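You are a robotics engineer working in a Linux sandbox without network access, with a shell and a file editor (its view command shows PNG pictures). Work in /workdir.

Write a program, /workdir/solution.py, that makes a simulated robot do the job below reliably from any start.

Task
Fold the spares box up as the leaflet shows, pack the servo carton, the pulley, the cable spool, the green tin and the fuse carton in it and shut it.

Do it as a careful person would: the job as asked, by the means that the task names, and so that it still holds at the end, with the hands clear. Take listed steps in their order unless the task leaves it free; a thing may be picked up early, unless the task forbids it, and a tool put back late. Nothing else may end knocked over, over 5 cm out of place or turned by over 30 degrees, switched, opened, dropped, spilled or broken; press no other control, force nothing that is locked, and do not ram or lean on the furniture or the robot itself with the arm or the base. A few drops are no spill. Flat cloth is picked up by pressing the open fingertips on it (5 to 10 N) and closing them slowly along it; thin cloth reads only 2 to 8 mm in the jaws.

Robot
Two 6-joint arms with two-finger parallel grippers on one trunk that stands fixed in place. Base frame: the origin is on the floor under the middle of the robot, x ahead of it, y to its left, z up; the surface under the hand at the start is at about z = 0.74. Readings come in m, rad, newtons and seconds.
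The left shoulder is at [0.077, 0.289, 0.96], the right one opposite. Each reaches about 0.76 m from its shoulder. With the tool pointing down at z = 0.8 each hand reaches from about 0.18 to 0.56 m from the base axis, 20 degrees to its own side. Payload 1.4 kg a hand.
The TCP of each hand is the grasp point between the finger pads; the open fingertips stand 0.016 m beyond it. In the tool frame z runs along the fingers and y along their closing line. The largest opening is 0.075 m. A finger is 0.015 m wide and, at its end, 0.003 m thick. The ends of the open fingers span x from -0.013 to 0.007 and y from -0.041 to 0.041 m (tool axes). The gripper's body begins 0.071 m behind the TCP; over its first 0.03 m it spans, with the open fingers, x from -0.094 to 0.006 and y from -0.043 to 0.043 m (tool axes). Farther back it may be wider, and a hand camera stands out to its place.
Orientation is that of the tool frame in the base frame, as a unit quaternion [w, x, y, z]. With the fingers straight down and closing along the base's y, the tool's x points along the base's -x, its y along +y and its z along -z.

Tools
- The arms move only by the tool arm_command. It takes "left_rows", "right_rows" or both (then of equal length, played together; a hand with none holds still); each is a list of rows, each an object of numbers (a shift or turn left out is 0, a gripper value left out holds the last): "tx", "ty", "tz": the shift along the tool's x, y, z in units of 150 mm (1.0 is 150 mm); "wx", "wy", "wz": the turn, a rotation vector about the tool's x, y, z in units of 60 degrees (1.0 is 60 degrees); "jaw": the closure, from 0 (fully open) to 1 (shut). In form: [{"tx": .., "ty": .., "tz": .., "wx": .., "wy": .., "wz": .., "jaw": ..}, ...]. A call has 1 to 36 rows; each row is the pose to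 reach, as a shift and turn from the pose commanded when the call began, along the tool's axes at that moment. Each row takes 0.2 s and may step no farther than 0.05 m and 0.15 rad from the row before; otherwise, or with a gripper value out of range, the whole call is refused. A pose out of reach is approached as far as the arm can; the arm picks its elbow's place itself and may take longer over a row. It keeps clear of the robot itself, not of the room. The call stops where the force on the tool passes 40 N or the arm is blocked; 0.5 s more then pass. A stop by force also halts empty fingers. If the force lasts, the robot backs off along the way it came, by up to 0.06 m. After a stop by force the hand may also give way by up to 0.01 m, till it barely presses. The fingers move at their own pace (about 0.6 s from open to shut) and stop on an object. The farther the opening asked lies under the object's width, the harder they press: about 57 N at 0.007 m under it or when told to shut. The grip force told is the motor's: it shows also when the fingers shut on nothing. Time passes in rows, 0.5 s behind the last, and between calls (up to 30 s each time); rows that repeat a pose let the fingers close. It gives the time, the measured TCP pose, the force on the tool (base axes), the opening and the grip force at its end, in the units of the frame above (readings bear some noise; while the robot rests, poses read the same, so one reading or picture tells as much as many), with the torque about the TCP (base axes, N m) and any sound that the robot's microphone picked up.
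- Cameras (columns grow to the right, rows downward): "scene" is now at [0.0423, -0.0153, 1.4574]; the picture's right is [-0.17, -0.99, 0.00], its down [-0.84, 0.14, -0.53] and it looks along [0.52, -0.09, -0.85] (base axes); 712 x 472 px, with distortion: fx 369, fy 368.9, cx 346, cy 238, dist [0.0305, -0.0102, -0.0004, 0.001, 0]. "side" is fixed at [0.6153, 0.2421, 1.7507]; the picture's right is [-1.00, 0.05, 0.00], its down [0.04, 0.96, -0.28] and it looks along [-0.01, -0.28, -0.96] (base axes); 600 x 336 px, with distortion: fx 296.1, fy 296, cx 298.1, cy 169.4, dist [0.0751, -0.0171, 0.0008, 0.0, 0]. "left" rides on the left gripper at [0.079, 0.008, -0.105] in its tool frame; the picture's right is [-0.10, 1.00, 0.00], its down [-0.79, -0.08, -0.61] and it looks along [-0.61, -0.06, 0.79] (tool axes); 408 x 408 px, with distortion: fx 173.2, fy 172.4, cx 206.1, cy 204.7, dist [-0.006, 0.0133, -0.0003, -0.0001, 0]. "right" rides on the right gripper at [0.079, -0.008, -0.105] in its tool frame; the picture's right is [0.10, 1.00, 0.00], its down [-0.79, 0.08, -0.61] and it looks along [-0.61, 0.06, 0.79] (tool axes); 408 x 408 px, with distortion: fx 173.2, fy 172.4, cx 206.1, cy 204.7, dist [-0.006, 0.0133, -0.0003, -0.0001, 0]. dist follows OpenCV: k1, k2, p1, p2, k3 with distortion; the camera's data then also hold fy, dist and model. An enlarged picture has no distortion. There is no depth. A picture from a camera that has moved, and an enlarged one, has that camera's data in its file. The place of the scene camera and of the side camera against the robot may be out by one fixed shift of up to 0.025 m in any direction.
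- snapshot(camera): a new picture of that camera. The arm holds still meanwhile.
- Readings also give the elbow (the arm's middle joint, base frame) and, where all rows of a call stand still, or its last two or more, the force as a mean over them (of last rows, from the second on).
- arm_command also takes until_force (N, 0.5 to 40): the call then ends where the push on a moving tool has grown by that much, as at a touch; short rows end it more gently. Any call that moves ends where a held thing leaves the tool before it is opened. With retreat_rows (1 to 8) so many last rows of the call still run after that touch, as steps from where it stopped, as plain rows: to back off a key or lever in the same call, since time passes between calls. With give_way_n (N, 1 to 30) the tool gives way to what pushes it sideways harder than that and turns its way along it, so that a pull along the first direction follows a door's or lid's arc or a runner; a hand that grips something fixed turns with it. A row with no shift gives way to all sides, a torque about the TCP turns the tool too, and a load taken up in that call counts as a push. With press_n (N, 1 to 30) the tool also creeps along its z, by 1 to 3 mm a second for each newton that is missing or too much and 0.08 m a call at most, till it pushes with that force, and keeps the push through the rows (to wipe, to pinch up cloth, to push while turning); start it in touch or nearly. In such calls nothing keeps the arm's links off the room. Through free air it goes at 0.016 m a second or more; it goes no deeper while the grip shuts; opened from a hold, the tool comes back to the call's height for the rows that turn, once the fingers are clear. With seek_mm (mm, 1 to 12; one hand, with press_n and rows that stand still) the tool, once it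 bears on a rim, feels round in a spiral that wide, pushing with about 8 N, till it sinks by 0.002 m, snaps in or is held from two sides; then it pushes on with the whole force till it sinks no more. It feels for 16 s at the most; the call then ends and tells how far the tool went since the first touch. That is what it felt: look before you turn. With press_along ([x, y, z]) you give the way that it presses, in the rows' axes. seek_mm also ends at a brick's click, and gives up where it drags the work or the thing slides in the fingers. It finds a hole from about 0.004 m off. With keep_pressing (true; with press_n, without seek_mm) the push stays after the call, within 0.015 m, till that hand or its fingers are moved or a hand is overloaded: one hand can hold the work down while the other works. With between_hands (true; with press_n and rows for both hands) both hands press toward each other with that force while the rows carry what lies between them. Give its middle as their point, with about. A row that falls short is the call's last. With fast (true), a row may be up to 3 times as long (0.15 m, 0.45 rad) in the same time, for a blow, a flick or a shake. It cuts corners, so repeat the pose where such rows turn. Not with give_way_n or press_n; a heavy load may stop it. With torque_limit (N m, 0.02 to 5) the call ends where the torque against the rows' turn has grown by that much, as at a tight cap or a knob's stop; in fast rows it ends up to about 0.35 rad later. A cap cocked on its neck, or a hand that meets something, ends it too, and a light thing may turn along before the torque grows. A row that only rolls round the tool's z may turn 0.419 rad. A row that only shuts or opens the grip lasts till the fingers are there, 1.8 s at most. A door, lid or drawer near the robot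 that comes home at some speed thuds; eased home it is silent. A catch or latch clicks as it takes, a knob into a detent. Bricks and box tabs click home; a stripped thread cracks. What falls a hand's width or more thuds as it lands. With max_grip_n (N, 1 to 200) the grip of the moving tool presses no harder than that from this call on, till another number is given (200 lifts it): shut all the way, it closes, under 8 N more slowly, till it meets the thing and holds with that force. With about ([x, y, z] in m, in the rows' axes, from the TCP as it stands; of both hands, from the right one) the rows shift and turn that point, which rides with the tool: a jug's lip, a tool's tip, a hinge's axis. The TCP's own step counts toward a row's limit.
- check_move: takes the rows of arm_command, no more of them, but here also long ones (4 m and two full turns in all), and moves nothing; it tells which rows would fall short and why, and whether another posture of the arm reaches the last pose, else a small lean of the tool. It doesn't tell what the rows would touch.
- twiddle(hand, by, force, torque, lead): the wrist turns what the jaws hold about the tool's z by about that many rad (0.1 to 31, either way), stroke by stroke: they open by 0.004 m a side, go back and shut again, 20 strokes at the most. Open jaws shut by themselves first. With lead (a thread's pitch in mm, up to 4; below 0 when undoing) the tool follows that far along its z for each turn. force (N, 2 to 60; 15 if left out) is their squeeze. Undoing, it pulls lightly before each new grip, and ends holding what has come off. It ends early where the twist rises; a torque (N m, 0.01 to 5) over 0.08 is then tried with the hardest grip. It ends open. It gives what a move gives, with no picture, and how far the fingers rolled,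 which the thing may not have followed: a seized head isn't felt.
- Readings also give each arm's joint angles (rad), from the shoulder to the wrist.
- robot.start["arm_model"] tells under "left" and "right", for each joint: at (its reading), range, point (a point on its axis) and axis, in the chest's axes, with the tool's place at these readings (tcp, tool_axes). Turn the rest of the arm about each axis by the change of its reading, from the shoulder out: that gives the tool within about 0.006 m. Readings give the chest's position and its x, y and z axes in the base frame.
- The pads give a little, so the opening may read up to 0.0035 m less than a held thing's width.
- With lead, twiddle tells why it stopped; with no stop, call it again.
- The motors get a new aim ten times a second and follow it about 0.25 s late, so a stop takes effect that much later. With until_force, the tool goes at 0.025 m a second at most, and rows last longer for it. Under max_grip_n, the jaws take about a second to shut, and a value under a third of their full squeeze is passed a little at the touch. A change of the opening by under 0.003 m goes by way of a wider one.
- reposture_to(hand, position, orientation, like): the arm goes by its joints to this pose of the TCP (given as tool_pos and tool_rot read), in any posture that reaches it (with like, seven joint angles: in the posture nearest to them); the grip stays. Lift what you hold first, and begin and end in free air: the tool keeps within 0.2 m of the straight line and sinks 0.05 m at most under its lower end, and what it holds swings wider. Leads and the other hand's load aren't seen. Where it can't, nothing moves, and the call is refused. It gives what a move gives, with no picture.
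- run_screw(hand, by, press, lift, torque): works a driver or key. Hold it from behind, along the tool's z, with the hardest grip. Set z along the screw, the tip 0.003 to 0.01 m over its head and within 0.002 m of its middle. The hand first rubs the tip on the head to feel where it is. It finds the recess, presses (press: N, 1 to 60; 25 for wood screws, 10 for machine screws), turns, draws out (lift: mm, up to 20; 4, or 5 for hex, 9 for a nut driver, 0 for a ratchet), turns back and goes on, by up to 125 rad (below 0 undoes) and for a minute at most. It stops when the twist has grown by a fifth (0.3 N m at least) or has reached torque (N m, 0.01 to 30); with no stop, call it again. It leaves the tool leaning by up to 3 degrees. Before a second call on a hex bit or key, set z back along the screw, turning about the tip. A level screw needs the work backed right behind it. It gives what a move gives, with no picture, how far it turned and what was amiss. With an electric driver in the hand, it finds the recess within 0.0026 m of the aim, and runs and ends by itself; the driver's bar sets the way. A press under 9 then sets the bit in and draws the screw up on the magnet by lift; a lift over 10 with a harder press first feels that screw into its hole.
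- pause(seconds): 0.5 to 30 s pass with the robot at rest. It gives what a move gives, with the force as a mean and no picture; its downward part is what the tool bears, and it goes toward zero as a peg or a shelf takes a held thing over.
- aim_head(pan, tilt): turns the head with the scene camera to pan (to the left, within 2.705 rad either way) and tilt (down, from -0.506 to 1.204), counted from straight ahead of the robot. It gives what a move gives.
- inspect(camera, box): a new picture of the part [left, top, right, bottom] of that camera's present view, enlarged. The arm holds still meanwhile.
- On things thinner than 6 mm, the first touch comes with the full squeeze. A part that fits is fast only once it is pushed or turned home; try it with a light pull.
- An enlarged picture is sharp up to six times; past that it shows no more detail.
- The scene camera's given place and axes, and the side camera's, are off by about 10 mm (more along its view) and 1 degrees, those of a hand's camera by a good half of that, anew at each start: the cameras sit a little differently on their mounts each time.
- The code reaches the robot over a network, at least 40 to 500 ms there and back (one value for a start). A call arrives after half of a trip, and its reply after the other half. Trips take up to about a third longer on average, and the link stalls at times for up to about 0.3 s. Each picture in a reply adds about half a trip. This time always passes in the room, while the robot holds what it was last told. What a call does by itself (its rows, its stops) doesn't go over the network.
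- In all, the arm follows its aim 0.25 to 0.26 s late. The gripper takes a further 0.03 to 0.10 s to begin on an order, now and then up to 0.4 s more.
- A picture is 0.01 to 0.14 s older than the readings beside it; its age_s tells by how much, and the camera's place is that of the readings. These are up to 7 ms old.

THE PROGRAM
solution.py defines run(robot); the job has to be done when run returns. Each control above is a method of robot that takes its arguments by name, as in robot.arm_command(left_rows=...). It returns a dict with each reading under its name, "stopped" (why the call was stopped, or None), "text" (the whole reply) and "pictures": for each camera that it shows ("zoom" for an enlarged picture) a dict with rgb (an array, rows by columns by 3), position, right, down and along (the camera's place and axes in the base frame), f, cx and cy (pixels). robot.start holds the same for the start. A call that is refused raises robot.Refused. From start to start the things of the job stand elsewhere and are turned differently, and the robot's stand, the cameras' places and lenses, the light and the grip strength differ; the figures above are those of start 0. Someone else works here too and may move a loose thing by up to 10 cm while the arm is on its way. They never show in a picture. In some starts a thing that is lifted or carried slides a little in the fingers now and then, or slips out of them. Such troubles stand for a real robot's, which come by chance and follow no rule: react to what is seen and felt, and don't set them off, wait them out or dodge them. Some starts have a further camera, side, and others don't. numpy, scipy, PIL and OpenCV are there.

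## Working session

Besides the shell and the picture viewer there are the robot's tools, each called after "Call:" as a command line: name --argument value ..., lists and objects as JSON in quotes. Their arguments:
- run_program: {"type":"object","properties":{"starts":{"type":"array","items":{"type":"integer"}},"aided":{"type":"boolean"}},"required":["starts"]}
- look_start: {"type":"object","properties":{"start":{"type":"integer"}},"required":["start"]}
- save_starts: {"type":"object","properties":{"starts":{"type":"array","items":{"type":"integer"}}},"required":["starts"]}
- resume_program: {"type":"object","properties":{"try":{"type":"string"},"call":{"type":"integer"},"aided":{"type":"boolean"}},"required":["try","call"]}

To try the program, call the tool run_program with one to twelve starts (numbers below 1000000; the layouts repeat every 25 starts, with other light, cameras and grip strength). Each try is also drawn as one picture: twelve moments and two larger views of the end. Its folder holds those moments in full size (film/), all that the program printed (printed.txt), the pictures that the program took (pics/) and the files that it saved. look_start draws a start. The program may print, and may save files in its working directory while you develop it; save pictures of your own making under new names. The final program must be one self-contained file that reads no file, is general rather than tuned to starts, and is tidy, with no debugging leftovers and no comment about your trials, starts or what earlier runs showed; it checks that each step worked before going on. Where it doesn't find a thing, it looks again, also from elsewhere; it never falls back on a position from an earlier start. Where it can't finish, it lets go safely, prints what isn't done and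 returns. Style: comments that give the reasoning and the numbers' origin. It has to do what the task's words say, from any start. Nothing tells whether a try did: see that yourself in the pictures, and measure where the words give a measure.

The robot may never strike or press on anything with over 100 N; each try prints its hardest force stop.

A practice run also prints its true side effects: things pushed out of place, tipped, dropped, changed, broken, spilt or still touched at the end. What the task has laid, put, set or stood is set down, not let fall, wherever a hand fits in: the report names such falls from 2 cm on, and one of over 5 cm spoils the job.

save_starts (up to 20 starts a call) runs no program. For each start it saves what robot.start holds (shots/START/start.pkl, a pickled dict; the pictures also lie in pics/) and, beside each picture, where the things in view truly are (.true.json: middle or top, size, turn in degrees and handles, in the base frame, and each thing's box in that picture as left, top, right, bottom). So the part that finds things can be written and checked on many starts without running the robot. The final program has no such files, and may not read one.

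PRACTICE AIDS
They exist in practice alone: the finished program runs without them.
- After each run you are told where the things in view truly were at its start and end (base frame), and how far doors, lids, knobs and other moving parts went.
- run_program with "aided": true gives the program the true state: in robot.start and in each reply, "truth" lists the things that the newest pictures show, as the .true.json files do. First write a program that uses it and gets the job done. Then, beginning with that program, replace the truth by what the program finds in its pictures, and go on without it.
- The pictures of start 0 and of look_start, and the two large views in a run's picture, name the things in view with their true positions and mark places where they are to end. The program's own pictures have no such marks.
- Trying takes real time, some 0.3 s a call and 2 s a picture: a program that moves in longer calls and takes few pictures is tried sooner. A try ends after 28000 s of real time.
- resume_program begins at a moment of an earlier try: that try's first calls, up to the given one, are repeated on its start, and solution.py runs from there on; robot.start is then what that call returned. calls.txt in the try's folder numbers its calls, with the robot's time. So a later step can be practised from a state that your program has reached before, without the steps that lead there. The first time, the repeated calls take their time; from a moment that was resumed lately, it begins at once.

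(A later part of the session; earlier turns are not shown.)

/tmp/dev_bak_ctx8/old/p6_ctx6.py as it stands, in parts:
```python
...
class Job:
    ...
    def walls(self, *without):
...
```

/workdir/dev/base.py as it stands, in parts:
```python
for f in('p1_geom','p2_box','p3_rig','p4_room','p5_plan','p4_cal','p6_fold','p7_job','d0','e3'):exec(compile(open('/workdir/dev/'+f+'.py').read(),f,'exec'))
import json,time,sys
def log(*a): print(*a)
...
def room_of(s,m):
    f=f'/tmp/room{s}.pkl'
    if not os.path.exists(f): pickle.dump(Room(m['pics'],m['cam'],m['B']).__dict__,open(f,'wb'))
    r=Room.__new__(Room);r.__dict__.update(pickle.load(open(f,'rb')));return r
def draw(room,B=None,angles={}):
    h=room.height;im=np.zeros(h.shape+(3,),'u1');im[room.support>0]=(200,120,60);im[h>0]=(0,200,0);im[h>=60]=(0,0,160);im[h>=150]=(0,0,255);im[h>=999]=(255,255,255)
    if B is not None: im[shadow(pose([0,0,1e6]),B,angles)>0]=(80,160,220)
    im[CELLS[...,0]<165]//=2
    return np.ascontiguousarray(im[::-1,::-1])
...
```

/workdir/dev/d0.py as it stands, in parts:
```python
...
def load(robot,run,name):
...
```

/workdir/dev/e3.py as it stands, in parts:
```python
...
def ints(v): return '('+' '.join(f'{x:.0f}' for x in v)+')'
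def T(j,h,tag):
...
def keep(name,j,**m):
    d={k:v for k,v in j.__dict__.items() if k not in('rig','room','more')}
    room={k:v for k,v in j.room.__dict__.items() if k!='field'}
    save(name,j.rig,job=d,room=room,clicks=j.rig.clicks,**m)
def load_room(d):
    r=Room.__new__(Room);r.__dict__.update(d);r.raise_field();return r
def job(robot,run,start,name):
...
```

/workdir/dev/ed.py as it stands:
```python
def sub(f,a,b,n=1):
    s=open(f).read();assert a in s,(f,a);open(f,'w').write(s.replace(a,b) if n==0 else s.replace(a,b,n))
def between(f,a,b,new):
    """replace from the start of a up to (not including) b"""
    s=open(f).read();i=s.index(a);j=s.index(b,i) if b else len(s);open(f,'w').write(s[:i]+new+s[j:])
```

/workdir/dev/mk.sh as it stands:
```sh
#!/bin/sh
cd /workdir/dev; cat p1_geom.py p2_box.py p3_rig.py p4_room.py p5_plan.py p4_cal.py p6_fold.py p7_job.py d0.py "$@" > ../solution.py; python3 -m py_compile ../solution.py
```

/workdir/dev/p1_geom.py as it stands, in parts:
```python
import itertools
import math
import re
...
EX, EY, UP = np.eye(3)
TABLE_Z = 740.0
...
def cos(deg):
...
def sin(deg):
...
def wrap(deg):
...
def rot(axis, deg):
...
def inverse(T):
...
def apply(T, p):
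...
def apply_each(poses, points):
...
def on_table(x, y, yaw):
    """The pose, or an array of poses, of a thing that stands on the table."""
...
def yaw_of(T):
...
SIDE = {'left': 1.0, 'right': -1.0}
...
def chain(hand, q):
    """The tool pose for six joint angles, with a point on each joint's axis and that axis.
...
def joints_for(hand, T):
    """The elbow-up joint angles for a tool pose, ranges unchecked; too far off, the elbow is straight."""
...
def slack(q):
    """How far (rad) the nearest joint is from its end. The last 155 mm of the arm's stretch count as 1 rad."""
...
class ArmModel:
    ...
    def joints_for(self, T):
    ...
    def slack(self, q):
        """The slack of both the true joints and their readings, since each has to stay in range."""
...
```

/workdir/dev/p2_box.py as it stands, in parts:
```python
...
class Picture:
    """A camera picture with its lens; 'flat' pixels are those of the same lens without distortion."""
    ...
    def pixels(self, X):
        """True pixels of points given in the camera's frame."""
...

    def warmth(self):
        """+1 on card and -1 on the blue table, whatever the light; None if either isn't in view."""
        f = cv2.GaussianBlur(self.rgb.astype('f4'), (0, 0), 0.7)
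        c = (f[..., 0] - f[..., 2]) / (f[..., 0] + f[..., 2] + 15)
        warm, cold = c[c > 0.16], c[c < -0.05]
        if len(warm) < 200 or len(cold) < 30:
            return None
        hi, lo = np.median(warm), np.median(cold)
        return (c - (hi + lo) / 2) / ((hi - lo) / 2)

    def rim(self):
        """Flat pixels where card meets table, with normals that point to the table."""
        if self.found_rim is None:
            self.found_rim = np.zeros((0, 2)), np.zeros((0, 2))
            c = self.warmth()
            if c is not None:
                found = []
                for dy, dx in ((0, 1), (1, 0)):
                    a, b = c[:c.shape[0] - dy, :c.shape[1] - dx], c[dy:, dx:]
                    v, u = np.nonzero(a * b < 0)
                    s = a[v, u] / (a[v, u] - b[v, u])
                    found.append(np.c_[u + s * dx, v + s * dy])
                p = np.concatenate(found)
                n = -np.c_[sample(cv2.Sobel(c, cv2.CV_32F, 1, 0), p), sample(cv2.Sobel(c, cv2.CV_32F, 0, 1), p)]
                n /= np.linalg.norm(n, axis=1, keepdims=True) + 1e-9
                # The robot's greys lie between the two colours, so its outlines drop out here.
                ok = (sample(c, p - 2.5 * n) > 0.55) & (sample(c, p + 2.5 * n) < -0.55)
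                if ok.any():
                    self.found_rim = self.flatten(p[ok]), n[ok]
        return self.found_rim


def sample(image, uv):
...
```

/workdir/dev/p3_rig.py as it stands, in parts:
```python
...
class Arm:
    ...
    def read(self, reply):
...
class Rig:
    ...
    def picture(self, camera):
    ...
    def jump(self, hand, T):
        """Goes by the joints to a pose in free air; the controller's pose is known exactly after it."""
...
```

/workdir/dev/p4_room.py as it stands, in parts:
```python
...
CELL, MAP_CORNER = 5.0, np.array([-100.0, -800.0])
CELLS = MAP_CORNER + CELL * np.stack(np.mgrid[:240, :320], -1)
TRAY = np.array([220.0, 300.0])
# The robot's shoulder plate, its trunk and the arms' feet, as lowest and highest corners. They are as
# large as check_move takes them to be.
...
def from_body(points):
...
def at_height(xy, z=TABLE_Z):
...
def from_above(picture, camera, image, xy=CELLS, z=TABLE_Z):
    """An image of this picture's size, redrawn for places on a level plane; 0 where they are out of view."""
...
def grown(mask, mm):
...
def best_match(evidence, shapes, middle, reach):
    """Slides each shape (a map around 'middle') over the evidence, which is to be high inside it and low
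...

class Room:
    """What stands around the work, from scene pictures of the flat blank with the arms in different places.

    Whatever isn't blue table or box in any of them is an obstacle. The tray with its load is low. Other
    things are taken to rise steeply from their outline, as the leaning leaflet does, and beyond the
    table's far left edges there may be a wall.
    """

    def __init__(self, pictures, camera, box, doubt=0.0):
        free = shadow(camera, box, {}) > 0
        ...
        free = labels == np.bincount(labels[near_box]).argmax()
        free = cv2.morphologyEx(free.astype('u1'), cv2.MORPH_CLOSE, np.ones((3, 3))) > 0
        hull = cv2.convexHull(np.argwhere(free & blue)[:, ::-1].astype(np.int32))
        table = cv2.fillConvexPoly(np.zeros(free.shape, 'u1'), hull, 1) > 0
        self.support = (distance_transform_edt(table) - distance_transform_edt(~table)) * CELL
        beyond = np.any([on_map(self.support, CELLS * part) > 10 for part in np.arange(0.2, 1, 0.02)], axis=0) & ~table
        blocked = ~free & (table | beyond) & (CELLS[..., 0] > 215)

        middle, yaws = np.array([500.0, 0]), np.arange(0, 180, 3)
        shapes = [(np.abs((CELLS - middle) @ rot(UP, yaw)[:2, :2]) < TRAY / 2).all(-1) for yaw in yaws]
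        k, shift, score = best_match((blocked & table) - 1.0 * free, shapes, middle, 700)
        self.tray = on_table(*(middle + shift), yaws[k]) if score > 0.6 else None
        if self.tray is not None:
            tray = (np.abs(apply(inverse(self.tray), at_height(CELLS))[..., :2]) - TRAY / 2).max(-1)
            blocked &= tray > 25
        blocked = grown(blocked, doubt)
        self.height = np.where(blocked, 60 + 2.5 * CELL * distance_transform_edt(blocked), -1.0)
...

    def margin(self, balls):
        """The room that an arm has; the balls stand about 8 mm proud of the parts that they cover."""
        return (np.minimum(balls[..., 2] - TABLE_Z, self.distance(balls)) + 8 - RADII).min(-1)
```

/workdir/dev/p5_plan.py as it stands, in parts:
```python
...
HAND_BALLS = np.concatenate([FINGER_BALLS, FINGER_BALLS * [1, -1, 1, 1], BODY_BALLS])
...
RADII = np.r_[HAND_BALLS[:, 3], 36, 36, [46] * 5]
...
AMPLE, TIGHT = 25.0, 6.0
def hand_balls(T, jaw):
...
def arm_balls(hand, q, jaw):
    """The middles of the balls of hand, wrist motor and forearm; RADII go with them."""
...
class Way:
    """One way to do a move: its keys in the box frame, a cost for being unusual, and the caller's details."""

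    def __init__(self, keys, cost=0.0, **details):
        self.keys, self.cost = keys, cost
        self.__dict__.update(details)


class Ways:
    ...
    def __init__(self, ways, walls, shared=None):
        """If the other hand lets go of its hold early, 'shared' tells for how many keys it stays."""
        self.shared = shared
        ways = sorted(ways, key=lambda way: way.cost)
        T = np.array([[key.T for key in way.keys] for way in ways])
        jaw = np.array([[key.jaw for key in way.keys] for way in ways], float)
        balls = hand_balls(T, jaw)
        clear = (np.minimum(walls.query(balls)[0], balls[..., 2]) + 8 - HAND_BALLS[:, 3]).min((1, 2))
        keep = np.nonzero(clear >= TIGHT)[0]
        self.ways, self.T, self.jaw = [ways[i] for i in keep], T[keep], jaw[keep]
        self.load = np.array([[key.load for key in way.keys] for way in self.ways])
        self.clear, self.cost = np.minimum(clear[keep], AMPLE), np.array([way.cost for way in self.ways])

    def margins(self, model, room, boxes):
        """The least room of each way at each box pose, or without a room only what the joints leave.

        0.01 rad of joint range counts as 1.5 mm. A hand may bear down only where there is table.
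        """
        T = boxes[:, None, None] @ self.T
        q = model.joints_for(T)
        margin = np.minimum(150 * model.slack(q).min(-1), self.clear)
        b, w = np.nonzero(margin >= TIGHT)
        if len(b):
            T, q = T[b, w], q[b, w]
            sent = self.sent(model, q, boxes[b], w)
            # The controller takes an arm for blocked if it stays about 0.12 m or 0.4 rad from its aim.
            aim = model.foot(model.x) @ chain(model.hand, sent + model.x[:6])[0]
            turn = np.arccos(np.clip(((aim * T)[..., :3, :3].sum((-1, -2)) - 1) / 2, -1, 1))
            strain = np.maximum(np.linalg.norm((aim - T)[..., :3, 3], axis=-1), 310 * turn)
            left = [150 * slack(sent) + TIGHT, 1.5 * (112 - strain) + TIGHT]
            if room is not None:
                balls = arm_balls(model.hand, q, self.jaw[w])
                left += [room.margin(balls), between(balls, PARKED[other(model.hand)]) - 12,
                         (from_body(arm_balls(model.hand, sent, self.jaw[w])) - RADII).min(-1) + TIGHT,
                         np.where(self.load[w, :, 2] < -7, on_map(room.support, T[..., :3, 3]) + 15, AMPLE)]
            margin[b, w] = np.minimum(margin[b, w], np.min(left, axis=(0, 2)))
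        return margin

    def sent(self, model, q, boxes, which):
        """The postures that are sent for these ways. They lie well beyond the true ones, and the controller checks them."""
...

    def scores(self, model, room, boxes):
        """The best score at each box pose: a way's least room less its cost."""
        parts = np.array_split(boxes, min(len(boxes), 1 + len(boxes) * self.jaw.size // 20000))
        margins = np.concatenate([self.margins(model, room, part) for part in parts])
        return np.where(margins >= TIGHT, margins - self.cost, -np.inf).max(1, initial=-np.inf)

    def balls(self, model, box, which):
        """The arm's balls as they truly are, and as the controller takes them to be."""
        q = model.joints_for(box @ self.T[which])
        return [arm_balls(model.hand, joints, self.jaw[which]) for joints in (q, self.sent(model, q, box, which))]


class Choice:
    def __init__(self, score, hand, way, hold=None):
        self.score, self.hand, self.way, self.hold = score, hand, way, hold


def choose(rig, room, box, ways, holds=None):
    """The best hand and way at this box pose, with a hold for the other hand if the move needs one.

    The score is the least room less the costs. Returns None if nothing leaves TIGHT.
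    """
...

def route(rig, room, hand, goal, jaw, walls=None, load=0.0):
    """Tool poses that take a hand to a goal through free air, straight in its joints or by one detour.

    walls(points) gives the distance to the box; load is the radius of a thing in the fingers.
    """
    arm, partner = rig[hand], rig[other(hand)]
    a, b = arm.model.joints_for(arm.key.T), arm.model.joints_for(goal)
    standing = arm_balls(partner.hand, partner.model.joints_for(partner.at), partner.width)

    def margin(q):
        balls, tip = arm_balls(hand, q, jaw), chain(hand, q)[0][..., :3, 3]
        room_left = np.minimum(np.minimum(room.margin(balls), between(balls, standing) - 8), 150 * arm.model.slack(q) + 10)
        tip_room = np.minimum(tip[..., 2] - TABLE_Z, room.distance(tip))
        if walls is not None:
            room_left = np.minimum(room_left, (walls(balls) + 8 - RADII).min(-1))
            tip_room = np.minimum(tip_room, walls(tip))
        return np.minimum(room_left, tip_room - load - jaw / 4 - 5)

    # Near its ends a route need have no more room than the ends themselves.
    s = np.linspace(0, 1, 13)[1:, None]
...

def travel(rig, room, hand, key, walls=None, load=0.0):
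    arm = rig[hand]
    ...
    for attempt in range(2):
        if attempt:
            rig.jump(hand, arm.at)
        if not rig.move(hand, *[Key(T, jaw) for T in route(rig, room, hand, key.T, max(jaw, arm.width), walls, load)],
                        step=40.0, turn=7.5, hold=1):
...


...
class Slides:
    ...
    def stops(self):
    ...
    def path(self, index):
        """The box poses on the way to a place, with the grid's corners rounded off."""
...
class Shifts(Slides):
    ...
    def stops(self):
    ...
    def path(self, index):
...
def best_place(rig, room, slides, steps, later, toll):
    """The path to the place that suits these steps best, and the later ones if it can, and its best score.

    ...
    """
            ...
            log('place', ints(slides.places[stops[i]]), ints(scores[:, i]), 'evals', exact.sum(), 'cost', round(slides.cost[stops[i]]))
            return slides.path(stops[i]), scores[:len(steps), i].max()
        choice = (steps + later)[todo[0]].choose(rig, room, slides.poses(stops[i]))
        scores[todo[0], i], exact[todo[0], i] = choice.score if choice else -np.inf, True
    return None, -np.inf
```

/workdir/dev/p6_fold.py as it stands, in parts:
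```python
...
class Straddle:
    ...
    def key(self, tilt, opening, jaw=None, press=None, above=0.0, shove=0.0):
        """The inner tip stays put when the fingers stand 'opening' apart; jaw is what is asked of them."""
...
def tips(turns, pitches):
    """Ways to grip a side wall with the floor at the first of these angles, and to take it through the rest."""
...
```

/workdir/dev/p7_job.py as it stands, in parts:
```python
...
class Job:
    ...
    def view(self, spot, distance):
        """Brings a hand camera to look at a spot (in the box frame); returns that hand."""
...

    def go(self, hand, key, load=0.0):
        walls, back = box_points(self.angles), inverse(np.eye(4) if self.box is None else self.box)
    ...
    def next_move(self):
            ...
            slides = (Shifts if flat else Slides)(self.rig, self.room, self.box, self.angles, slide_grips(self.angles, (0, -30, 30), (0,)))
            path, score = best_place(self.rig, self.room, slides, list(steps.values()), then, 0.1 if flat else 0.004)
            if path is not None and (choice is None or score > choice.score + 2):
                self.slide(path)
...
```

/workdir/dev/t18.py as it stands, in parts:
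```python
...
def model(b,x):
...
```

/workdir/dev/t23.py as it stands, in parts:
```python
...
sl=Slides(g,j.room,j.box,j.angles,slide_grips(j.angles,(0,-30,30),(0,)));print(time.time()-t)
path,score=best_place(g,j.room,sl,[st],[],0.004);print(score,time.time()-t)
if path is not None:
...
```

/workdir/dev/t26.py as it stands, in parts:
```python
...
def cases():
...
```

View /workdir/dev/a.png

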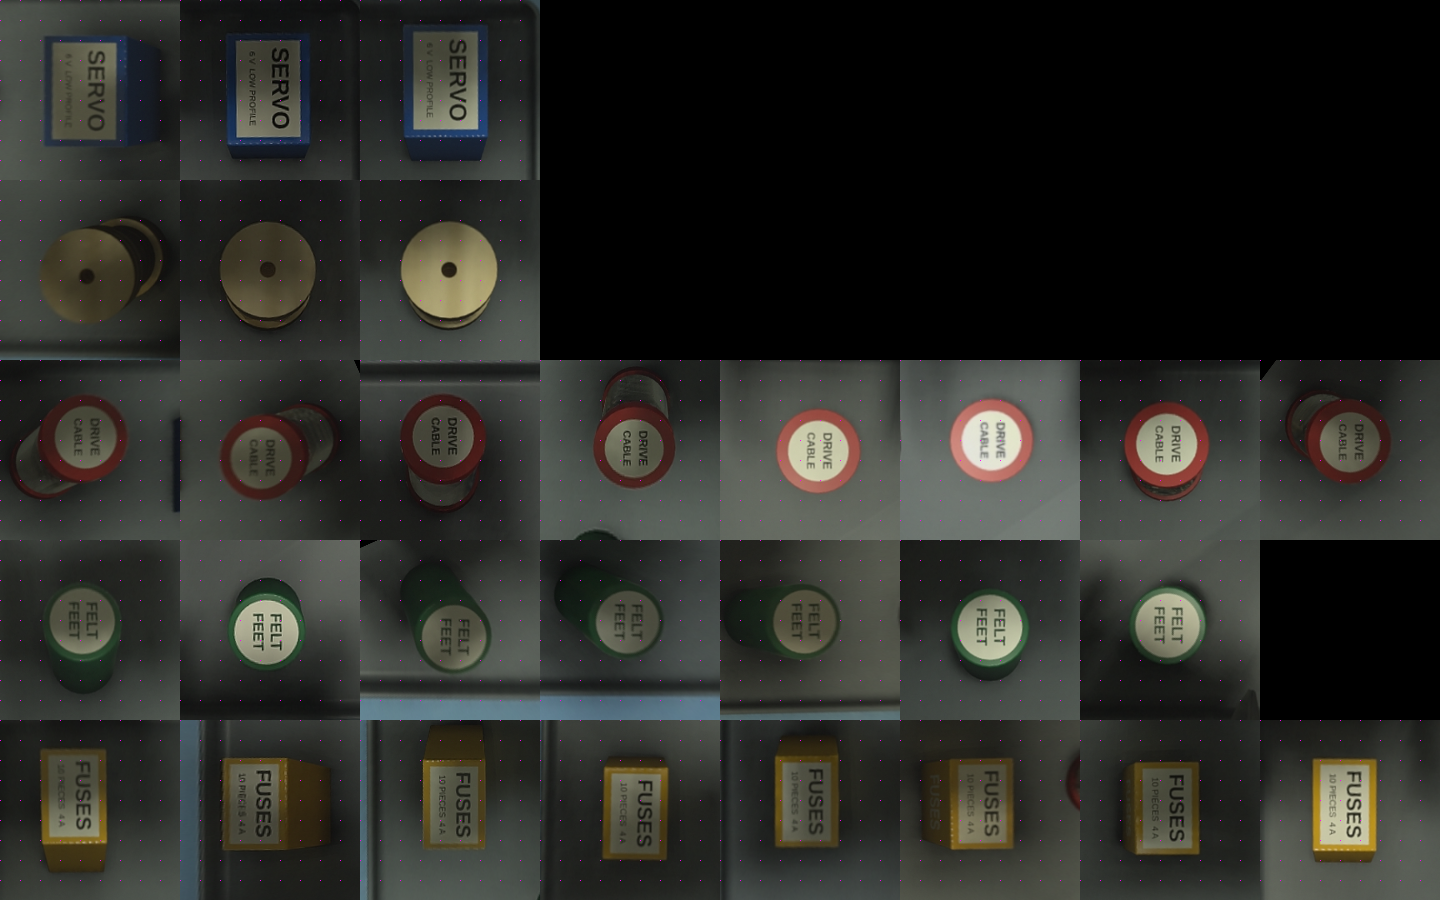

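```bash
cd /workdir/dev; cat > p6_things.py <<'E'

# ---------------------------------------------------------------- the things to pack

class Thing:
    """A thing's size, its white label's size and the hue around that (0 is red, 120 green), and its place in the box."""

    def __init__(self, size, label, hue, cell):
        self.size, self.label, self.hue, self.cell = np.array(size, float), np.array(label, float), hue, cell
        self.round = size[0] == size[1]

    def prism(self, T):
        return Prism(T, self.size[:2], T[2, 3] + self.size[2], self.size[0] / 2 * self.round)


# The three small things go in a row at the front and the two large ones behind them. That leaves over
# 20 mm for the fingers beside each, and the wings and the flap their room along the walls.
THINGS = {'servo carton': Thing((56, 42, 26), (48, 33), 222, (37, 33)), 'pulley': Thing((48, 48, 24), (0, 0), 45, (-37, 34)),
          'cable spool': Thing((42, 42, 24), (30, 30), 0, (63, -28)), 'green tin': Thing((39, 39, 25), (32, 32), 135, (-2, -28)),
          'fuse carton': Thing((46, 32, 22), (40, 26), 52, (-64, -27))}


def loop(size, is_round, count=24):
    """Points round a circle or a rectangle of this size."""
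    if is_round:
        return np.array([[cos(a), sin(a)] for a in np.arange(count) * 360 / count]) * size / 2
    along = np.linspace(-0.75, 0.75, count // 4)
    return np.array([p for s in (1, -1) for a in along for p in ((a, s), (s, a))]) * size / 2


def find_thing(picture, camera, name, near, reach):
    """The pose of a thing that stands upright within reach of a place, with a score up to 1.

    The picture is redrawn on the plane of the thing's top, in logarithms of the colours. Their
    differences across the label's edge are the same in shade and light and under any colour cast.
    """
    thing, pad = THINGS[name], 36
    span = np.arange(-reach - pad, reach + pad + 1.0)
    xy = near[:2] + np.stack(np.meshgrid(span, span, indexing='ij'), -1)
    top = TABLE_Z + TRAY_FLOOR + thing.size[2]
    colour = cv2.GaussianBlur(from_above(picture, camera, np.log(picture.rgb.astype('f4') + 8), xy, top), (0, 0), 0.7)
    along, across = (colour @ np.float32([cos(hue), cos(hue - 120), cos(hue - 240)]) for hue in (thing.hue, thing.hue + 90))

    def at(image, offset):
        i, j = np.round(offset).astype(int) + pad
        return image[i:i + 2 * reach + 1, j:j + 2 * reach + 1]

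    if thing.label.any():
        rim = (thing.size[:2] - thing.label).min() / 2
        yaws = [0] if thing.round else np.arange(0, 180, 5)
        pairs = np.stack([loop(thing.label + rim, thing.round), loop(thing.label - 4, thing.round)], 1)
        scores = np.array([sum(np.tanh((at(along, a) - at(along, b) - np.abs(at(across, a) - at(across, b))) / 0.25)
                               for a, b in pairs @ rot(UP, yaw)[:2, :2].T) / len(pairs) for yaw in yaws])
    else:
        # The pulley has no label and is coloured much like the card; its dark 8 mm bore gives it away.
        yaws, light = [0], colour.mean(-1)
        edge = np.mean([np.tanh(np.linalg.norm(at(colour, p * 21.5) - at(colour, p * 26.5), axis=-1) / 0.25) for p in loop(2, True)], axis=0)
        face = np.min([at(light, p) for r in (16, 26) for p in loop(r, True, 8)], axis=0)
        bore = np.tanh((face - np.max([at(light, p) for p in loop(3, True, 4)], axis=0)) / 0.2)
        warm = np.tanh(np.min([at(along, p) for p in loop(30, True, 8)], axis=0) / 0.2)
        scores = (np.minimum(bore, warm) * edge)[None]
    k, i, j = np.unravel_index(scores.argmax(), scores.shape)
    # The peak is flat, so its middle is taken.
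    ks, di, dj = np.nonzero(scores > scores.max() - 0.04)
    close = np.hypot(di - i, dj - j) < 6
    yaw = yaws[k] + np.mean(wrap(2 * (np.array(yaws)[ks[close]] - yaws[k]))) / 2
    return on_table(*(near[:2] - reach + [di[close].mean(), dj[close].mean()]), yaw), float(scores.max())
E
cat > /tmp/x.py <<'E'
import sys;sys.path.insert(0,'/workdir/dev')
from ed import *
sub('p4_room.py',"TRAY = np.array([220.0, 300.0])\n","TRAY, TRAY_FLOOR, TRAY_RIM = np.array([220.0, 300.0]), 4.0, 12.0\n")
sub('mk.sh','p6_fold.py','p6_fold.py p6_things.py')
sub('base.py',"'p6_fold',","'p6_fold','p6_things',")
E
python3 /tmp/x.py; cat > t27.py <<'E'
__name__='x'
exec(open('/workdir/dev/t26.py').read())
t0=time.time();c=0
for s,n,p,cam,P,full in cases():
    o=[]
    for k in (N if n=='over' else [n]):
        if k not in P: continue
        near=P['spares tray'][:3,3] if n=='over' and 'spares tray' in P else P[k][:3,3]
        T_,sc=find_thing(p,cam,k,near,200 if n=='over' else 110);c+=1
        d=(T_-P[k])[:2,3]
        # best score elsewhere: paint the thing out
        q=Picture.__new__(Picture);q.__dict__.update(p.__dict__);q.rgb=p.rgb.copy()
        uv=p.pixels(apply(inverse(cam),apply(T_,np.c_[loop(76,True),np.full(24,24.)])));cv2.fillConvexPoly(q.rgb,uv.astype(np.int32),(60,60,60))
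        s2=find_thing(q,cam,k,near,240)[1]
        o.append(f"{k[:2]} {sc:.2f}/{s2:.2f} {ints(d)}"+('' if THINGS[k].round else '%.0f'%(wrap(2*(yaw_of(T_)-yaw_of(P[k])))/2)))
    print(('\n%d '%s if n=='over' else '  >'),*o,end='')
print((time.time()-t0)/c/2)
E
python3 t27.py
```

```text
0  se 0.99/0.70 (-3 4)1 pu 0.94/0.09 (-1 3) ca 1.00/0.26 (-3 3) gr 0.54/0.06 (-3 2) fu 0.87/0.47 (-5 2)-2
1  se 0.96/0.72 (-2 8)0 pu 0.94/0.06 (-2 7) ca 0.99/0.24 (-3 8) gr 0.54/0.04 (-3 7) fu 0.82/0.42 (-3 8)-0  > ca 0.97/0.27 (4 6)  > gr 0.46/0.05 (2 6)  > fu 0.92/0.23 (2 11)-0
2  se 0.92/0.72 (118 -142)2 pu 0.93/0.05 (-3 3) ca 0.96/0.22 (-2 4) gr 0.69/0.04 (-3 3) fu 0.92/0.36 (-4 5)-1
3  se 0.98/0.98 (-157 121)-0 pu 0.97/0.14 (-0 6) ca 1.00/0.23 (-1 6) gr 0.58/0.01 (-1 5) fu 0.99/0.56 (-2 5)0
4  se 0.72/0.61 (97 -155)-86 pu 0.95/0.09 (3 -0) ca 0.99/0.25 (2 0) gr 0.55/0.02 (1 1) fu 0.93/0.36 (1 1)1  > se 0.95/0.62 (2 -2)0  > pu 0.87/0.06 (3 -0)  > ca 0.96/0.23 (5 -2)
5  se 0.94/0.77 (180 60)-0 pu 0.93/0.06 (-0 0) ca 0.96/0.20 (-1 -0) gr 0.61/0.02 (-1 -1) fu 0.98/0.38 (-2 -0)-1  > se 0.99/0.46 (1 -0)1  > pu 0.93/0.01 (1 -0)  > ca 0.98/0.25 (5 -6)  > gr 0.77/0.03 (2 1)  > fu 0.94/0.18 (8 -1)-0
7  se 1.00/0.96 (-127 -144)-0 pu 0.95/0.05 (-5 5) ca 1.00/0.25 (-3 4) gr 0.75/0.07 (-4 5) fu 1.00/0.61 (-3 4)-0  > ca 0.97/0.24 (0 2)  > fu 0.87/0.19 (-2 3)1
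8  se 0.97/0.96 (-190 -24)0 pu 0.95/0.08 (1 -1) ca 0.99/0.24 (2 -0) gr 0.50/0.03 (1 -0) fu 0.90/0.42 (2 -0)-1  > ca 0.95/0.25 (4 0)  > gr 0.42/0.04 (2 -2)  > fu 0.97/0.31 (2 -2)0
9  se 0.87/0.85 (3 3)-1 pu 0.94/0.11 (5 2) ca 0.95/0.22 (4 1) gr 0.57/0.02 (4 2) fu 0.95/0.36 (3 2)0
10  se 0.97/0.88 (-3 3)0 pu 0.92/0.04 (-3 4) ca 0.99/0.27 (-2 2) gr 0.62/0.05 (-2 3) fu 0.87/0.60 (-3 3)-2  > ca 0.94/0.27 (-1 5)  > gr 0.41/0.05 (-4 4)  > fu 0.94/0.31 (-3 4)1
11  se 0.98/0.97 (-160 115)0 pu 0.98/0.17 (1 6) ca 1.00/0.25 (1 5) gr 0.54/0.01 (1 5) fu 0.98/0.55 (0 5)1  > gr 0.31/0.01 (-0 6)  > fu 0.90/0.53 (-2 5)3
12  se 0.98/0.98 (-1 3)-0 pu 0.93/0.06 (-1 2) ca 0.98/0.31 (-1 3) gr 0.38/0.04 (-0 3) fu 0.98/0.38 (-1 2)0  > se 0.98/0.25 (3 5)0  > pu 0.94/0.01 (-0 1)  > ca 1.00/0.34 (1 3)  > gr 0.70/0.06 (1 0)  > fu 0.96/0.31 (-0 2)-0
13  se 0.99/0.80 (-2 4)-0 pu 0.94/0.11 (-1 5) ca 0.98/0.26 (-1 5) gr 0.37/0.02 (-2 6) fu 0.62/0.43 (-1 4)0  > ca 0.98/0.25 (1 4)  > gr 0.55/0.03 (0 3)  > fu 1.00/0.27 (-2 4)-00.48755640171943826
```

```bash
cd /workdir/dev; cat > /tmp/x.py <<'E'
import sys;sys.path.insert(0,'/workdir/dev')
from ed import *
between('p6_things.py',"        scores = np.array([sum(np.tanh(","    else:\n        # The pulley","""        white = colour.min(-1)

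        def contrast(a, b):
            tinted = at(along, a) - at(along, b) - np.abs(at(across, a) - at(across, b))
            return np.tanh(np.minimum(tinted, at(white, b) - at(white, a)) / 0.25)

        scores = np.array([sum(contrast(*pair) for pair in pairs @ rot(UP, yaw)[:2, :2].T) / len(pairs) for yaw in yaws])
""")
E
python3 /tmp/x.py; cat > t28.py <<'E'
__name__='x'
exec(open('/workdir/dev/t26.py').read())
R={}
for s,n,p,cam,P,full in cases():
    for k in (N if n=='over' else [n]):
        th=THINGS[k]
        if k not in P or k=='pulley': continue
        T_,sc=find_thing(p,cam,k,P[k][:3,3],25)
        rim=(th.size[:2]-th.label).min()/2
        c=[from_above(p,cam,np.log(p.rgb.astype('f4')+8),apply(T_,at_height(loop(z,th.round),0))[None,:,:2],744+th.size[2])[0].mean(0) for z in(th.label+rim,th.label-4)]
        d=c[0]-c[1];a,b=(d@[cos(h),cos(h-120),cos(h-240)] for h in(0,90));R.setdefault(k,[]).append((math.degrees(math.atan2(b,a)),math.hypot(a,b)))
for k,v in R.items(): v=np.array(v);print(k,np.percentile(v[:,0],[0,50,100]),np.percentile(v[:,1]*100,[0,50,100]))
E
python3 t28.py
```

```text
servo carton [-146.4 -143.8 -138.9] [26.1 65.7 83.9]
cable spool [-7.1 -1.9  4.1] [48.6 66.  88.4]
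green tin [129.4 147.3 157.1] [14.8 24.1 40.1]
fuse carton [43.  47.6 51.4] [ 28.3  62.9 116.4]
```

```bash
cd /workdir/dev; cat > /tmp/x.py <<'E'
import sys;sys.path.insert(0,'/workdir/dev')
from ed import *
between('p6_things.py','class Thing:','def loop','''class Thing:
    """A thing's size, its white label's size, the hue (0 is red, 120 green) and depth of the colour around
    that label, and its place in the box. All but the place were measured on close pictures."""

    def __init__(self, size, label, hue, depth, cell):
        self.size, self.label, self.hue, self.depth, self.cell = np.array(size, float), np.array(label, float), hue, depth, cell
        self.round = size[0] == size[1]

    def prism(self, T):
        return Prism(T, self.size[:2], TRAY_FLOOR + self.size[2], self.size[0] / 2 * self.round)


# The three small things go in a row at the front and the two large ones behind them. That leaves over
# 20 mm for the fingers beside each, and the wings and the flap their room along the walls.
THINGS = {'servo carton': Thing((56, 42, 26), (48, 33), 216, 0.65, (37, 33)),
          'pulley': Thing((48, 48, 24), (0, 0), 45, 0.5, (-37, 34)),
          'cable spool': Thing((42, 42, 24), (30, 30), 358, 0.65, (63, -28)),
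          'green tin': Thing((39, 39, 25), (32, 32), 147, 0.25, (-2, -28)),
          'fuse carton': Thing((46, 32, 22), (40, 26), 48, 0.65, (-64, -27))}


''')
sub('p6_things.py',"np.tanh(np.minimum(tinted, at(white, b) - at(white, a)) / 0.25)","np.tanh(np.minimum(2.5 * tinted / thing.depth, 4 * (at(white, b) - at(white, a))))")
sub('p6_things.py',"for p in loop(30, True, 8)], axis=0) / 0.2)","for p in loop(30, True, 8)], axis=0) * 2.5 / thing.depth)")
sub('t27.py',"""o.append(f"{k[:2]} {sc:.2f}/{s2:.2f} {ints(d)}"+('' if THINGS[k].round else '%.0f'%(wrap(2*(yaw_of(T_)-yaw_of(P[k])))/2)))""","RES.setdefault(k,[]).append((sc,s2,np.linalg.norm(d)))")
between('t27.py',"    print((","print((time","for k,v in RES.items(): v=np.array(v);print(k,np.sort(v[:,0])[:4]*100,np.sort(v[:,1])[-4:]*100,v[:,2].max())\n")
sub('t27.py',"c=0\n","c=0;RES={}\n")
E
python3 /tmp/x.py; python3 t27.py
```

```text
servo carton [58.2 70.4 72.2 81.6] [41.4 41.5 52.3 59.6] 8.517347061673199
pulley [86.7 91.7 93.1 93.3] [10.5 11.3 14.3 16.6] 7.068598039759138
cable spool [93.1 94.4 95.2 95.7] [23.6 24.  26.1 30.5] 8.207386328758636
green tin [80.  80.9 83.2 84.1] [ 9.5  9.9 10.  13.4] 7.090635835861424
fuse carton [64.2 83.7 83.9 87.9] [24.7 25.5 27.6 27.9] 11.10180165558726
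0.8649713549208133
```

```bash
cd /workdir/dev; cat > /tmp/x.py <<'E'
import sys;sys.path.insert(0,'/workdir/dev')
from ed import *
sub('p6_things.py',"""    return np.array([p for s in (1, -1) for a in along for p in ((a, s), (s, a))]) * size / 2""","""    return np.array([(a, s)[::way] for s in (1, -1) for way in (1, -1) for a in along]) * size / 2""")
sub('p6_things.py',"""        scores = np.array([sum(contrast(*pair) for pair in pairs @ rot(UP, yaw)[:2, :2].T) / len(pairs) for yaw in yaws])
""","""        scores = []
        for yaw in yaws:
            # The weakest side counts extra, or any white corner on the blue table would pass for the blue carton.
            sides = [sum(contrast(*pair) for pair in side) / len(side) for side in np.split(pairs @ rot(UP, yaw)[:2, :2].T, 4)]
            scores.append(0.6 * np.mean(sides, axis=0) + 0.4 * np.min(sides, axis=0))
        scores = np.array(scores)
""")
E
python3 /tmp/x.py; python3 t27.py
```

```text
servo carton [42.7 57.9 65.9 76.7] [32.3 33.5 46.5 49.7] 8.47701566974616
pulley [86.7 91.7 93.1 93.3] [10.5 11.3 14.3 16.6] 7.068598039759138
cable spool [91.2 93.7 93.8 95.2] [15.2 15.9 18.4 23.5] 8.158082511025356
green tin [76.1 77.9 78.  80. ] [4.9 5.7 5.9 8. ] 7.029478006522438
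fuse carton [52.2 77.4 79.  81.8] [14.3 16.4 16.7 21.9] 11.125546178852419
0.8360253623191346
```

```bash
cd /workdir/dev; cat > /tmp/x.py <<'E'
import sys;sys.path.insert(0,'/workdir/dev')
from ed import *
sub('p1_geom.py','import itertools\n','import copy\nimport functools\nimport itertools\n')
# ---- pictures
sub('p2_box.py','''    def warmth(self):
        """+1 on card and -1 on the blue table, whatever the light; None if either isn't in view."""
        f = cv2.GaussianBlur(self.rgb.astype('f4'), (0, 0), 0.7)
        c = (f[..., 0] - f[..., 2]) / (f[..., 0] + f[..., 2] + 15)
''','''    def tint(self):
        """Red against blue: about 0.3 on card, 0 on the grey tray and -0.3 on the blue table."""
        f = cv2.GaussianBlur(self.rgb.astype('f4'), (0, 0), 0.7)
        return (f[..., 0] - f[..., 2]) / (f[..., 0] + f[..., 2] + 15)

    def warmth(self):
        """+1 on card and -1 on the table, whatever the light; None if either isn't in view."""
        c = self.tint()
''')
sub('p2_box.py','''                # The robot's greys lie between the two colours, so its outlines drop out here.
                ok = (sample(c, p - 2.5 * n) > 0.55) & (sample(c, p + 2.5 * n) < -0.55)
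''','''                # The robot's greys lie between the two colours and the servo carton's blue beyond them,
                # so their outlines drop out here.
                ok = (sample(c, p - 2.5 * n) > 0.55) & (np.abs(sample(c, p + 2.5 * n) + 1.1) < 0.55)
''')
# ---- room
sub('p4_room.py','''class Room:
''','''def match_tray(evidence, middle, yaws, reach):
    shapes = [(np.abs((CELLS - middle) @ rot(UP, yaw)[:2, :2]) < TRAY / 2).all(-1) for yaw in yaws]
    k, shift, score = best_match(evidence, shapes, middle, reach)
    return on_table(*(middle + shift), yaws[k]) if score > 0.6 else None


def find_tray(picture, camera, near):
    """The tray's pose within 130 mm and 40 degrees of where it was, as what isn't blue there; or None."""
    tint = picture.tint()
    if (tint < -0.12).sum() < 300:
        return None
    evidence = from_above(picture, camera, np.clip(1.5 - 2.5 * tint / np.median(tint[tint < -0.12]), -1, 1), z=TABLE_Z + TRAY_RIM / 2)
    return match_tray(evidence, np.round(near[:2, 3] / CELL) * CELL, yaw_of(near) + np.arange(-40, 41, 2), 130)


class Prism:
    """An upright block whose outline is a rectangle with round corners."""

    def __init__(self, T, size, top, corner=0.0):
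        self.back, self.half, self.top, self.corner = inverse(T), np.divide(size, 2) - corner, top, corner

    def distance(self, points):
        p = apply(self.back, points)
        x, y, above = np.abs(p[..., 0]) - self.half[0], np.abs(p[..., 1]) - self.half[1], p[..., 2] - self.top
        beside = np.hypot(np.maximum(x, 0), np.maximum(y, 0)) + np.minimum(np.maximum(x, y), 0) - self.corner
        return np.hypot(np.maximum(beside, 0), np.maximum(above, 0)) + np.minimum(np.maximum(beside, above), 0)


def loaded_tray(T):
    return Prism(T, TRAY, 30.0, 10.0)


class Room:
''')
between('p4_room.py',"        middle, yaws = np.array([500.0, 0]), np.arange(0, 180, 3)","    def margin(self, balls)",'''        self.tray = match_tray((blocked & table) - 1.0 * free, np.array([500.0, 0]), np.arange(0, 180, 3), 700)
        self.blocks = [] if self.tray is None else [loaded_tray(self.tray)]
        for block in self.blocks:
            blocked &= block.distance(at_height(CELLS)) > 28
        blocked = grown(blocked, doubt)
        self.height = np.where(blocked, 60 + 2.5 * CELL * distance_transform_edt(blocked), -1.0)
        self.height[grown(beyond & (CELLS[..., 1] > 0), doubt)] = 1000
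        self.raise_field()

    def raise_field(self):
        free = np.arange(0, 600, 10.0) > self.height[..., None]
        depth = CELL * distance_transform_edt(self.height > 0)[..., None]
        self.field = np.where(free, distance_transform_edt(free, (CELL, CELL, 10.0)) - CELL / 2, CELL / 2 - depth).astype('f4')

    def having(self, blocks):
        """The same room with other blocks for the tray."""
        room = copy.copy(self)
        room.blocks = blocks
        return room

    def distance(self, points):
        """How far points are from the things on the table and from the robot's own body."""
        index = (points - [*MAP_CORNER, TABLE_Z]) / [CELL, CELL, 10.0]
        gaps = map_coordinates(self.field, np.moveaxis(index, -1, 0), order=1, mode='nearest')
        return np.min([gaps, from_body(points) - 8, *(block.distance(points) for block in self.blocks)], axis=0)

''')
# ---- planner
sub('p5_plan.py','''    """One way to do a move: its keys in the box frame, a cost for being unusual, and the caller's details."""

    def __init__(self, keys, cost=0.0, **details):
        self.keys, self.cost = keys, cost
''','''    """One way to do a move: its keys in the box frame, a cost for being unusual, and the caller's details."""

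    def __init__(self, keys, cost=0.0, hands=tuple(SIDE), **details):
        self.keys, self.cost, self.hands = keys, cost, hands
''')
between('p5_plan.py',"        T = np.array([[key.T for key in way.keys] for way in ways])","    def margins(",'''        T = np.array([[key.T for key in way.keys] for way in ways]).reshape(len(ways), -1 if ways else 1, 4, 4)
        jaw = np.array([[key.jaw for key in way.keys] for way in ways], float).reshape(T.shape[:2])
        balls = hand_balls(T, jaw)
        clear = (np.minimum(walls.query(balls, distance_upper_bound=60)[0], balls[..., 2]) + 8 - HAND_BALLS[:, 3]).min((1, 2))
        keep = np.nonzero(clear >= TIGHT)[0]
        self.ways, self.T, self.jaw = [ways[i] for i in keep], T[keep], jaw[keep]
        self.load = np.array([[key.load for key in way.keys] for way in self.ways])
        self.cost = np.array([way.cost for way in self.ways])
        self.clear = {hand: np.minimum(clear[keep], [AMPLE * (hand in way.hands) for way in self.ways]) for hand in SIDE}

''')
between('p5_plan.py',"        T = boxes[:, None, None] @ self.T\n","            sent = self.sent(",'''        margin = np.tile(self.clear[model.hand], (len(boxes), 1))
        # Most ways are out of reach at most places, so each key is tried only where the ones before it passed.
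        for k in range(self.T.shape[1]):
            b, w = np.nonzero(margin >= TIGHT)
            margin[b, w] = np.minimum(margin[b, w], 150 * model.slack(model.joints_for(boxes[b] @ self.T[w, k - 1])))
        b, w = np.nonzero(margin >= TIGHT)
        if len(b):
            T = boxes[b, None] @ self.T[w]
            q = model.joints_for(T)
''')
between('p5_plan.py',"    def scores(self, model, room, boxes):","    def balls(",'''    def scores(self, model, room, boxes):
        """The best score at each box pose: a way's least room less its cost.

        The ways are taken in batches, cheapest first, and only where they could still do better.
        """
        best = np.full(len(boxes), -np.inf)
        for first in range(0, len(self.ways), 24):
            some = self.only(np.argsort(self.cost, kind='stable')[first:first + 24])
            open_ = np.nonzero(best < min((some.clear[model.hand] - some.cost).max(), 20) - 1)[0]
            for part in np.array_split(open_, 1 + len(open_) * some.jaw.size // 20000):
                margins = some.margins(model, room, boxes[part])
                best[part] = np.maximum(best[part], np.where(margins >= TIGHT, margins - some.cost, -np.inf).max(1))
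        return best

    def only(self, which):
        some = copy.copy(self)
        some.ways, some.clear = [self.ways[i] for i in which], {hand: clear[which] for hand, clear in self.clear.items()}
        some.T, some.jaw, some.load, some.cost = self.T[which], self.jaw[which], self.load[which], self.cost[which]
        return some

''')
sub('p5_plan.py','def route(rig, room, hand, goal, jaw, walls=None, load=0.0):','def route(rig, room, hand, goal, jaw, walls=None, load=None):')
sub('p5_plan.py',"load is the radius of a thing in the fingers.","load holds points under a thing in the fingers, in the\n    tool's frame. A thing is carried low, so that it has not far to fall if it slips.")
between('p5_plan.py',"        balls, tip = arm_balls(hand, q, jaw), chain","    # Near its ends",'''        balls, tips = arm_balls(hand, q, jaw), apply_each(chain(hand, q)[0], np.zeros((1, 3)) if load is None else load)
        room_left = np.minimum(np.minimum(room.margin(balls), between(balls, standing) - 8), 150 * arm.model.slack(q) + 10)
        tip_room = np.minimum(tips[..., 2] - TABLE_Z, room.distance(tips))
        if walls is not None:
            room_left = np.minimum(room_left, (walls(balls) + 8 - RADII).min(-1))
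            tip_room = np.minimum(tip_room, walls(tips))
        return np.minimum(room_left, tip_room.min(-1) - jaw / 4 - 5 if load is None else 2 * tip_room.min(-1))

''')
sub('p5_plan.py','def travel(rig, room, hand, key, walls=None, load=0.0):','def travel(rig, room, hand, key, walls=None, load=None):')
sub('p5_plan.py','''        if attempt:
            rig.jump(hand, arm.at)
''','''        if attempt and load is not None:
            break
        if attempt:
            rig.jump(hand, arm.at)
''')
sub('p5_plan.py',"            return slides.path(stops[i]), scores[:len(steps), i].max()","            return slides.path(stops[i]), scores[:len(steps), i]")
sub('p5_plan.py',"    return None, -np.inf","    return None, np.array([-np.inf])")
sub('p5_plan.py',"and the later ones if it can, and its best score.","and the later ones if it can, and their scores there.")
sub('p7_job.py',"def go(self, hand, key, load=0.0):","def go(self, hand, key, load=None):")
sub('p7_job.py',"path, score = best_place(","path, scores = best_place(")
sub('p7_job.py',"(choice is None or score > choice.score + 2)","(choice is None or scores.max() > choice.score + 2)")
sub('e3.py',"r.__dict__.update(d);r.raise_field();return r","""r.__dict__.update(d);r.height=np.where(r.height==30,-1,r.height)
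    r.blocks=[loaded_tray(r.tray)] if r.tray is not None else []
    r.raise_field();return r""")
sub('e3.py',"if k!='field'}","if k not in('field','blocks')}")
sub('base.py',"""    if not os.path.exists(f): pickle.dump(Room(m['pics'],m['cam'],m['B']).__dict__,open(f,'wb'))
    r=Room.__new__(Room);r.__dict__.update(pickle.load(open(f,'rb')));return r""","""    if not os.path.exists(f): pickle.dump({k:v for k,v in Room(m['pics'],m['cam'],m['B']).__dict__.items() if k not in('field','blocks')},open(f,'wb'))
    return load_room(pickle.load(open(f,'rb')))""")
sub('base.py',"im[h>0]=(0,200,0);","im[np.min([b.distance(at_height(CELLS)) for b in room.blocks]+[h*0+9],axis=0)<0]=(0,200,0);")
E
python3 /tmp/x.py; rm /tmp/room*.pkl; sed -i 's/print(score,time/print(score,time/' t23.py; python3 t23.py
```

```text
{'right side': 90, 'left side': 90, 'left front ear': 90, 'left back ear': 88, 'right front ear': 90, 'right back ear': 90, 'top': 90, 'inner': 90, 'front': 90, 'floor': 0, 'back': 10, 'left wing': 75, 'right wing': 78, 'flap': 93} [511.6 -25.5] 39.729954755148384
1269 175 9.483375549316406
18.50337422178403 9.564759492874146
22.332868814468384
place (440 60 40) (21) evals 18 cost 134
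[20.7] 30.32538938522339
left (0, -150, array([-10.6,  10.6,   0. ]), array([0., 0., 0.])) [-58.3 -70.8  48.5] 2.7993211191291003
```

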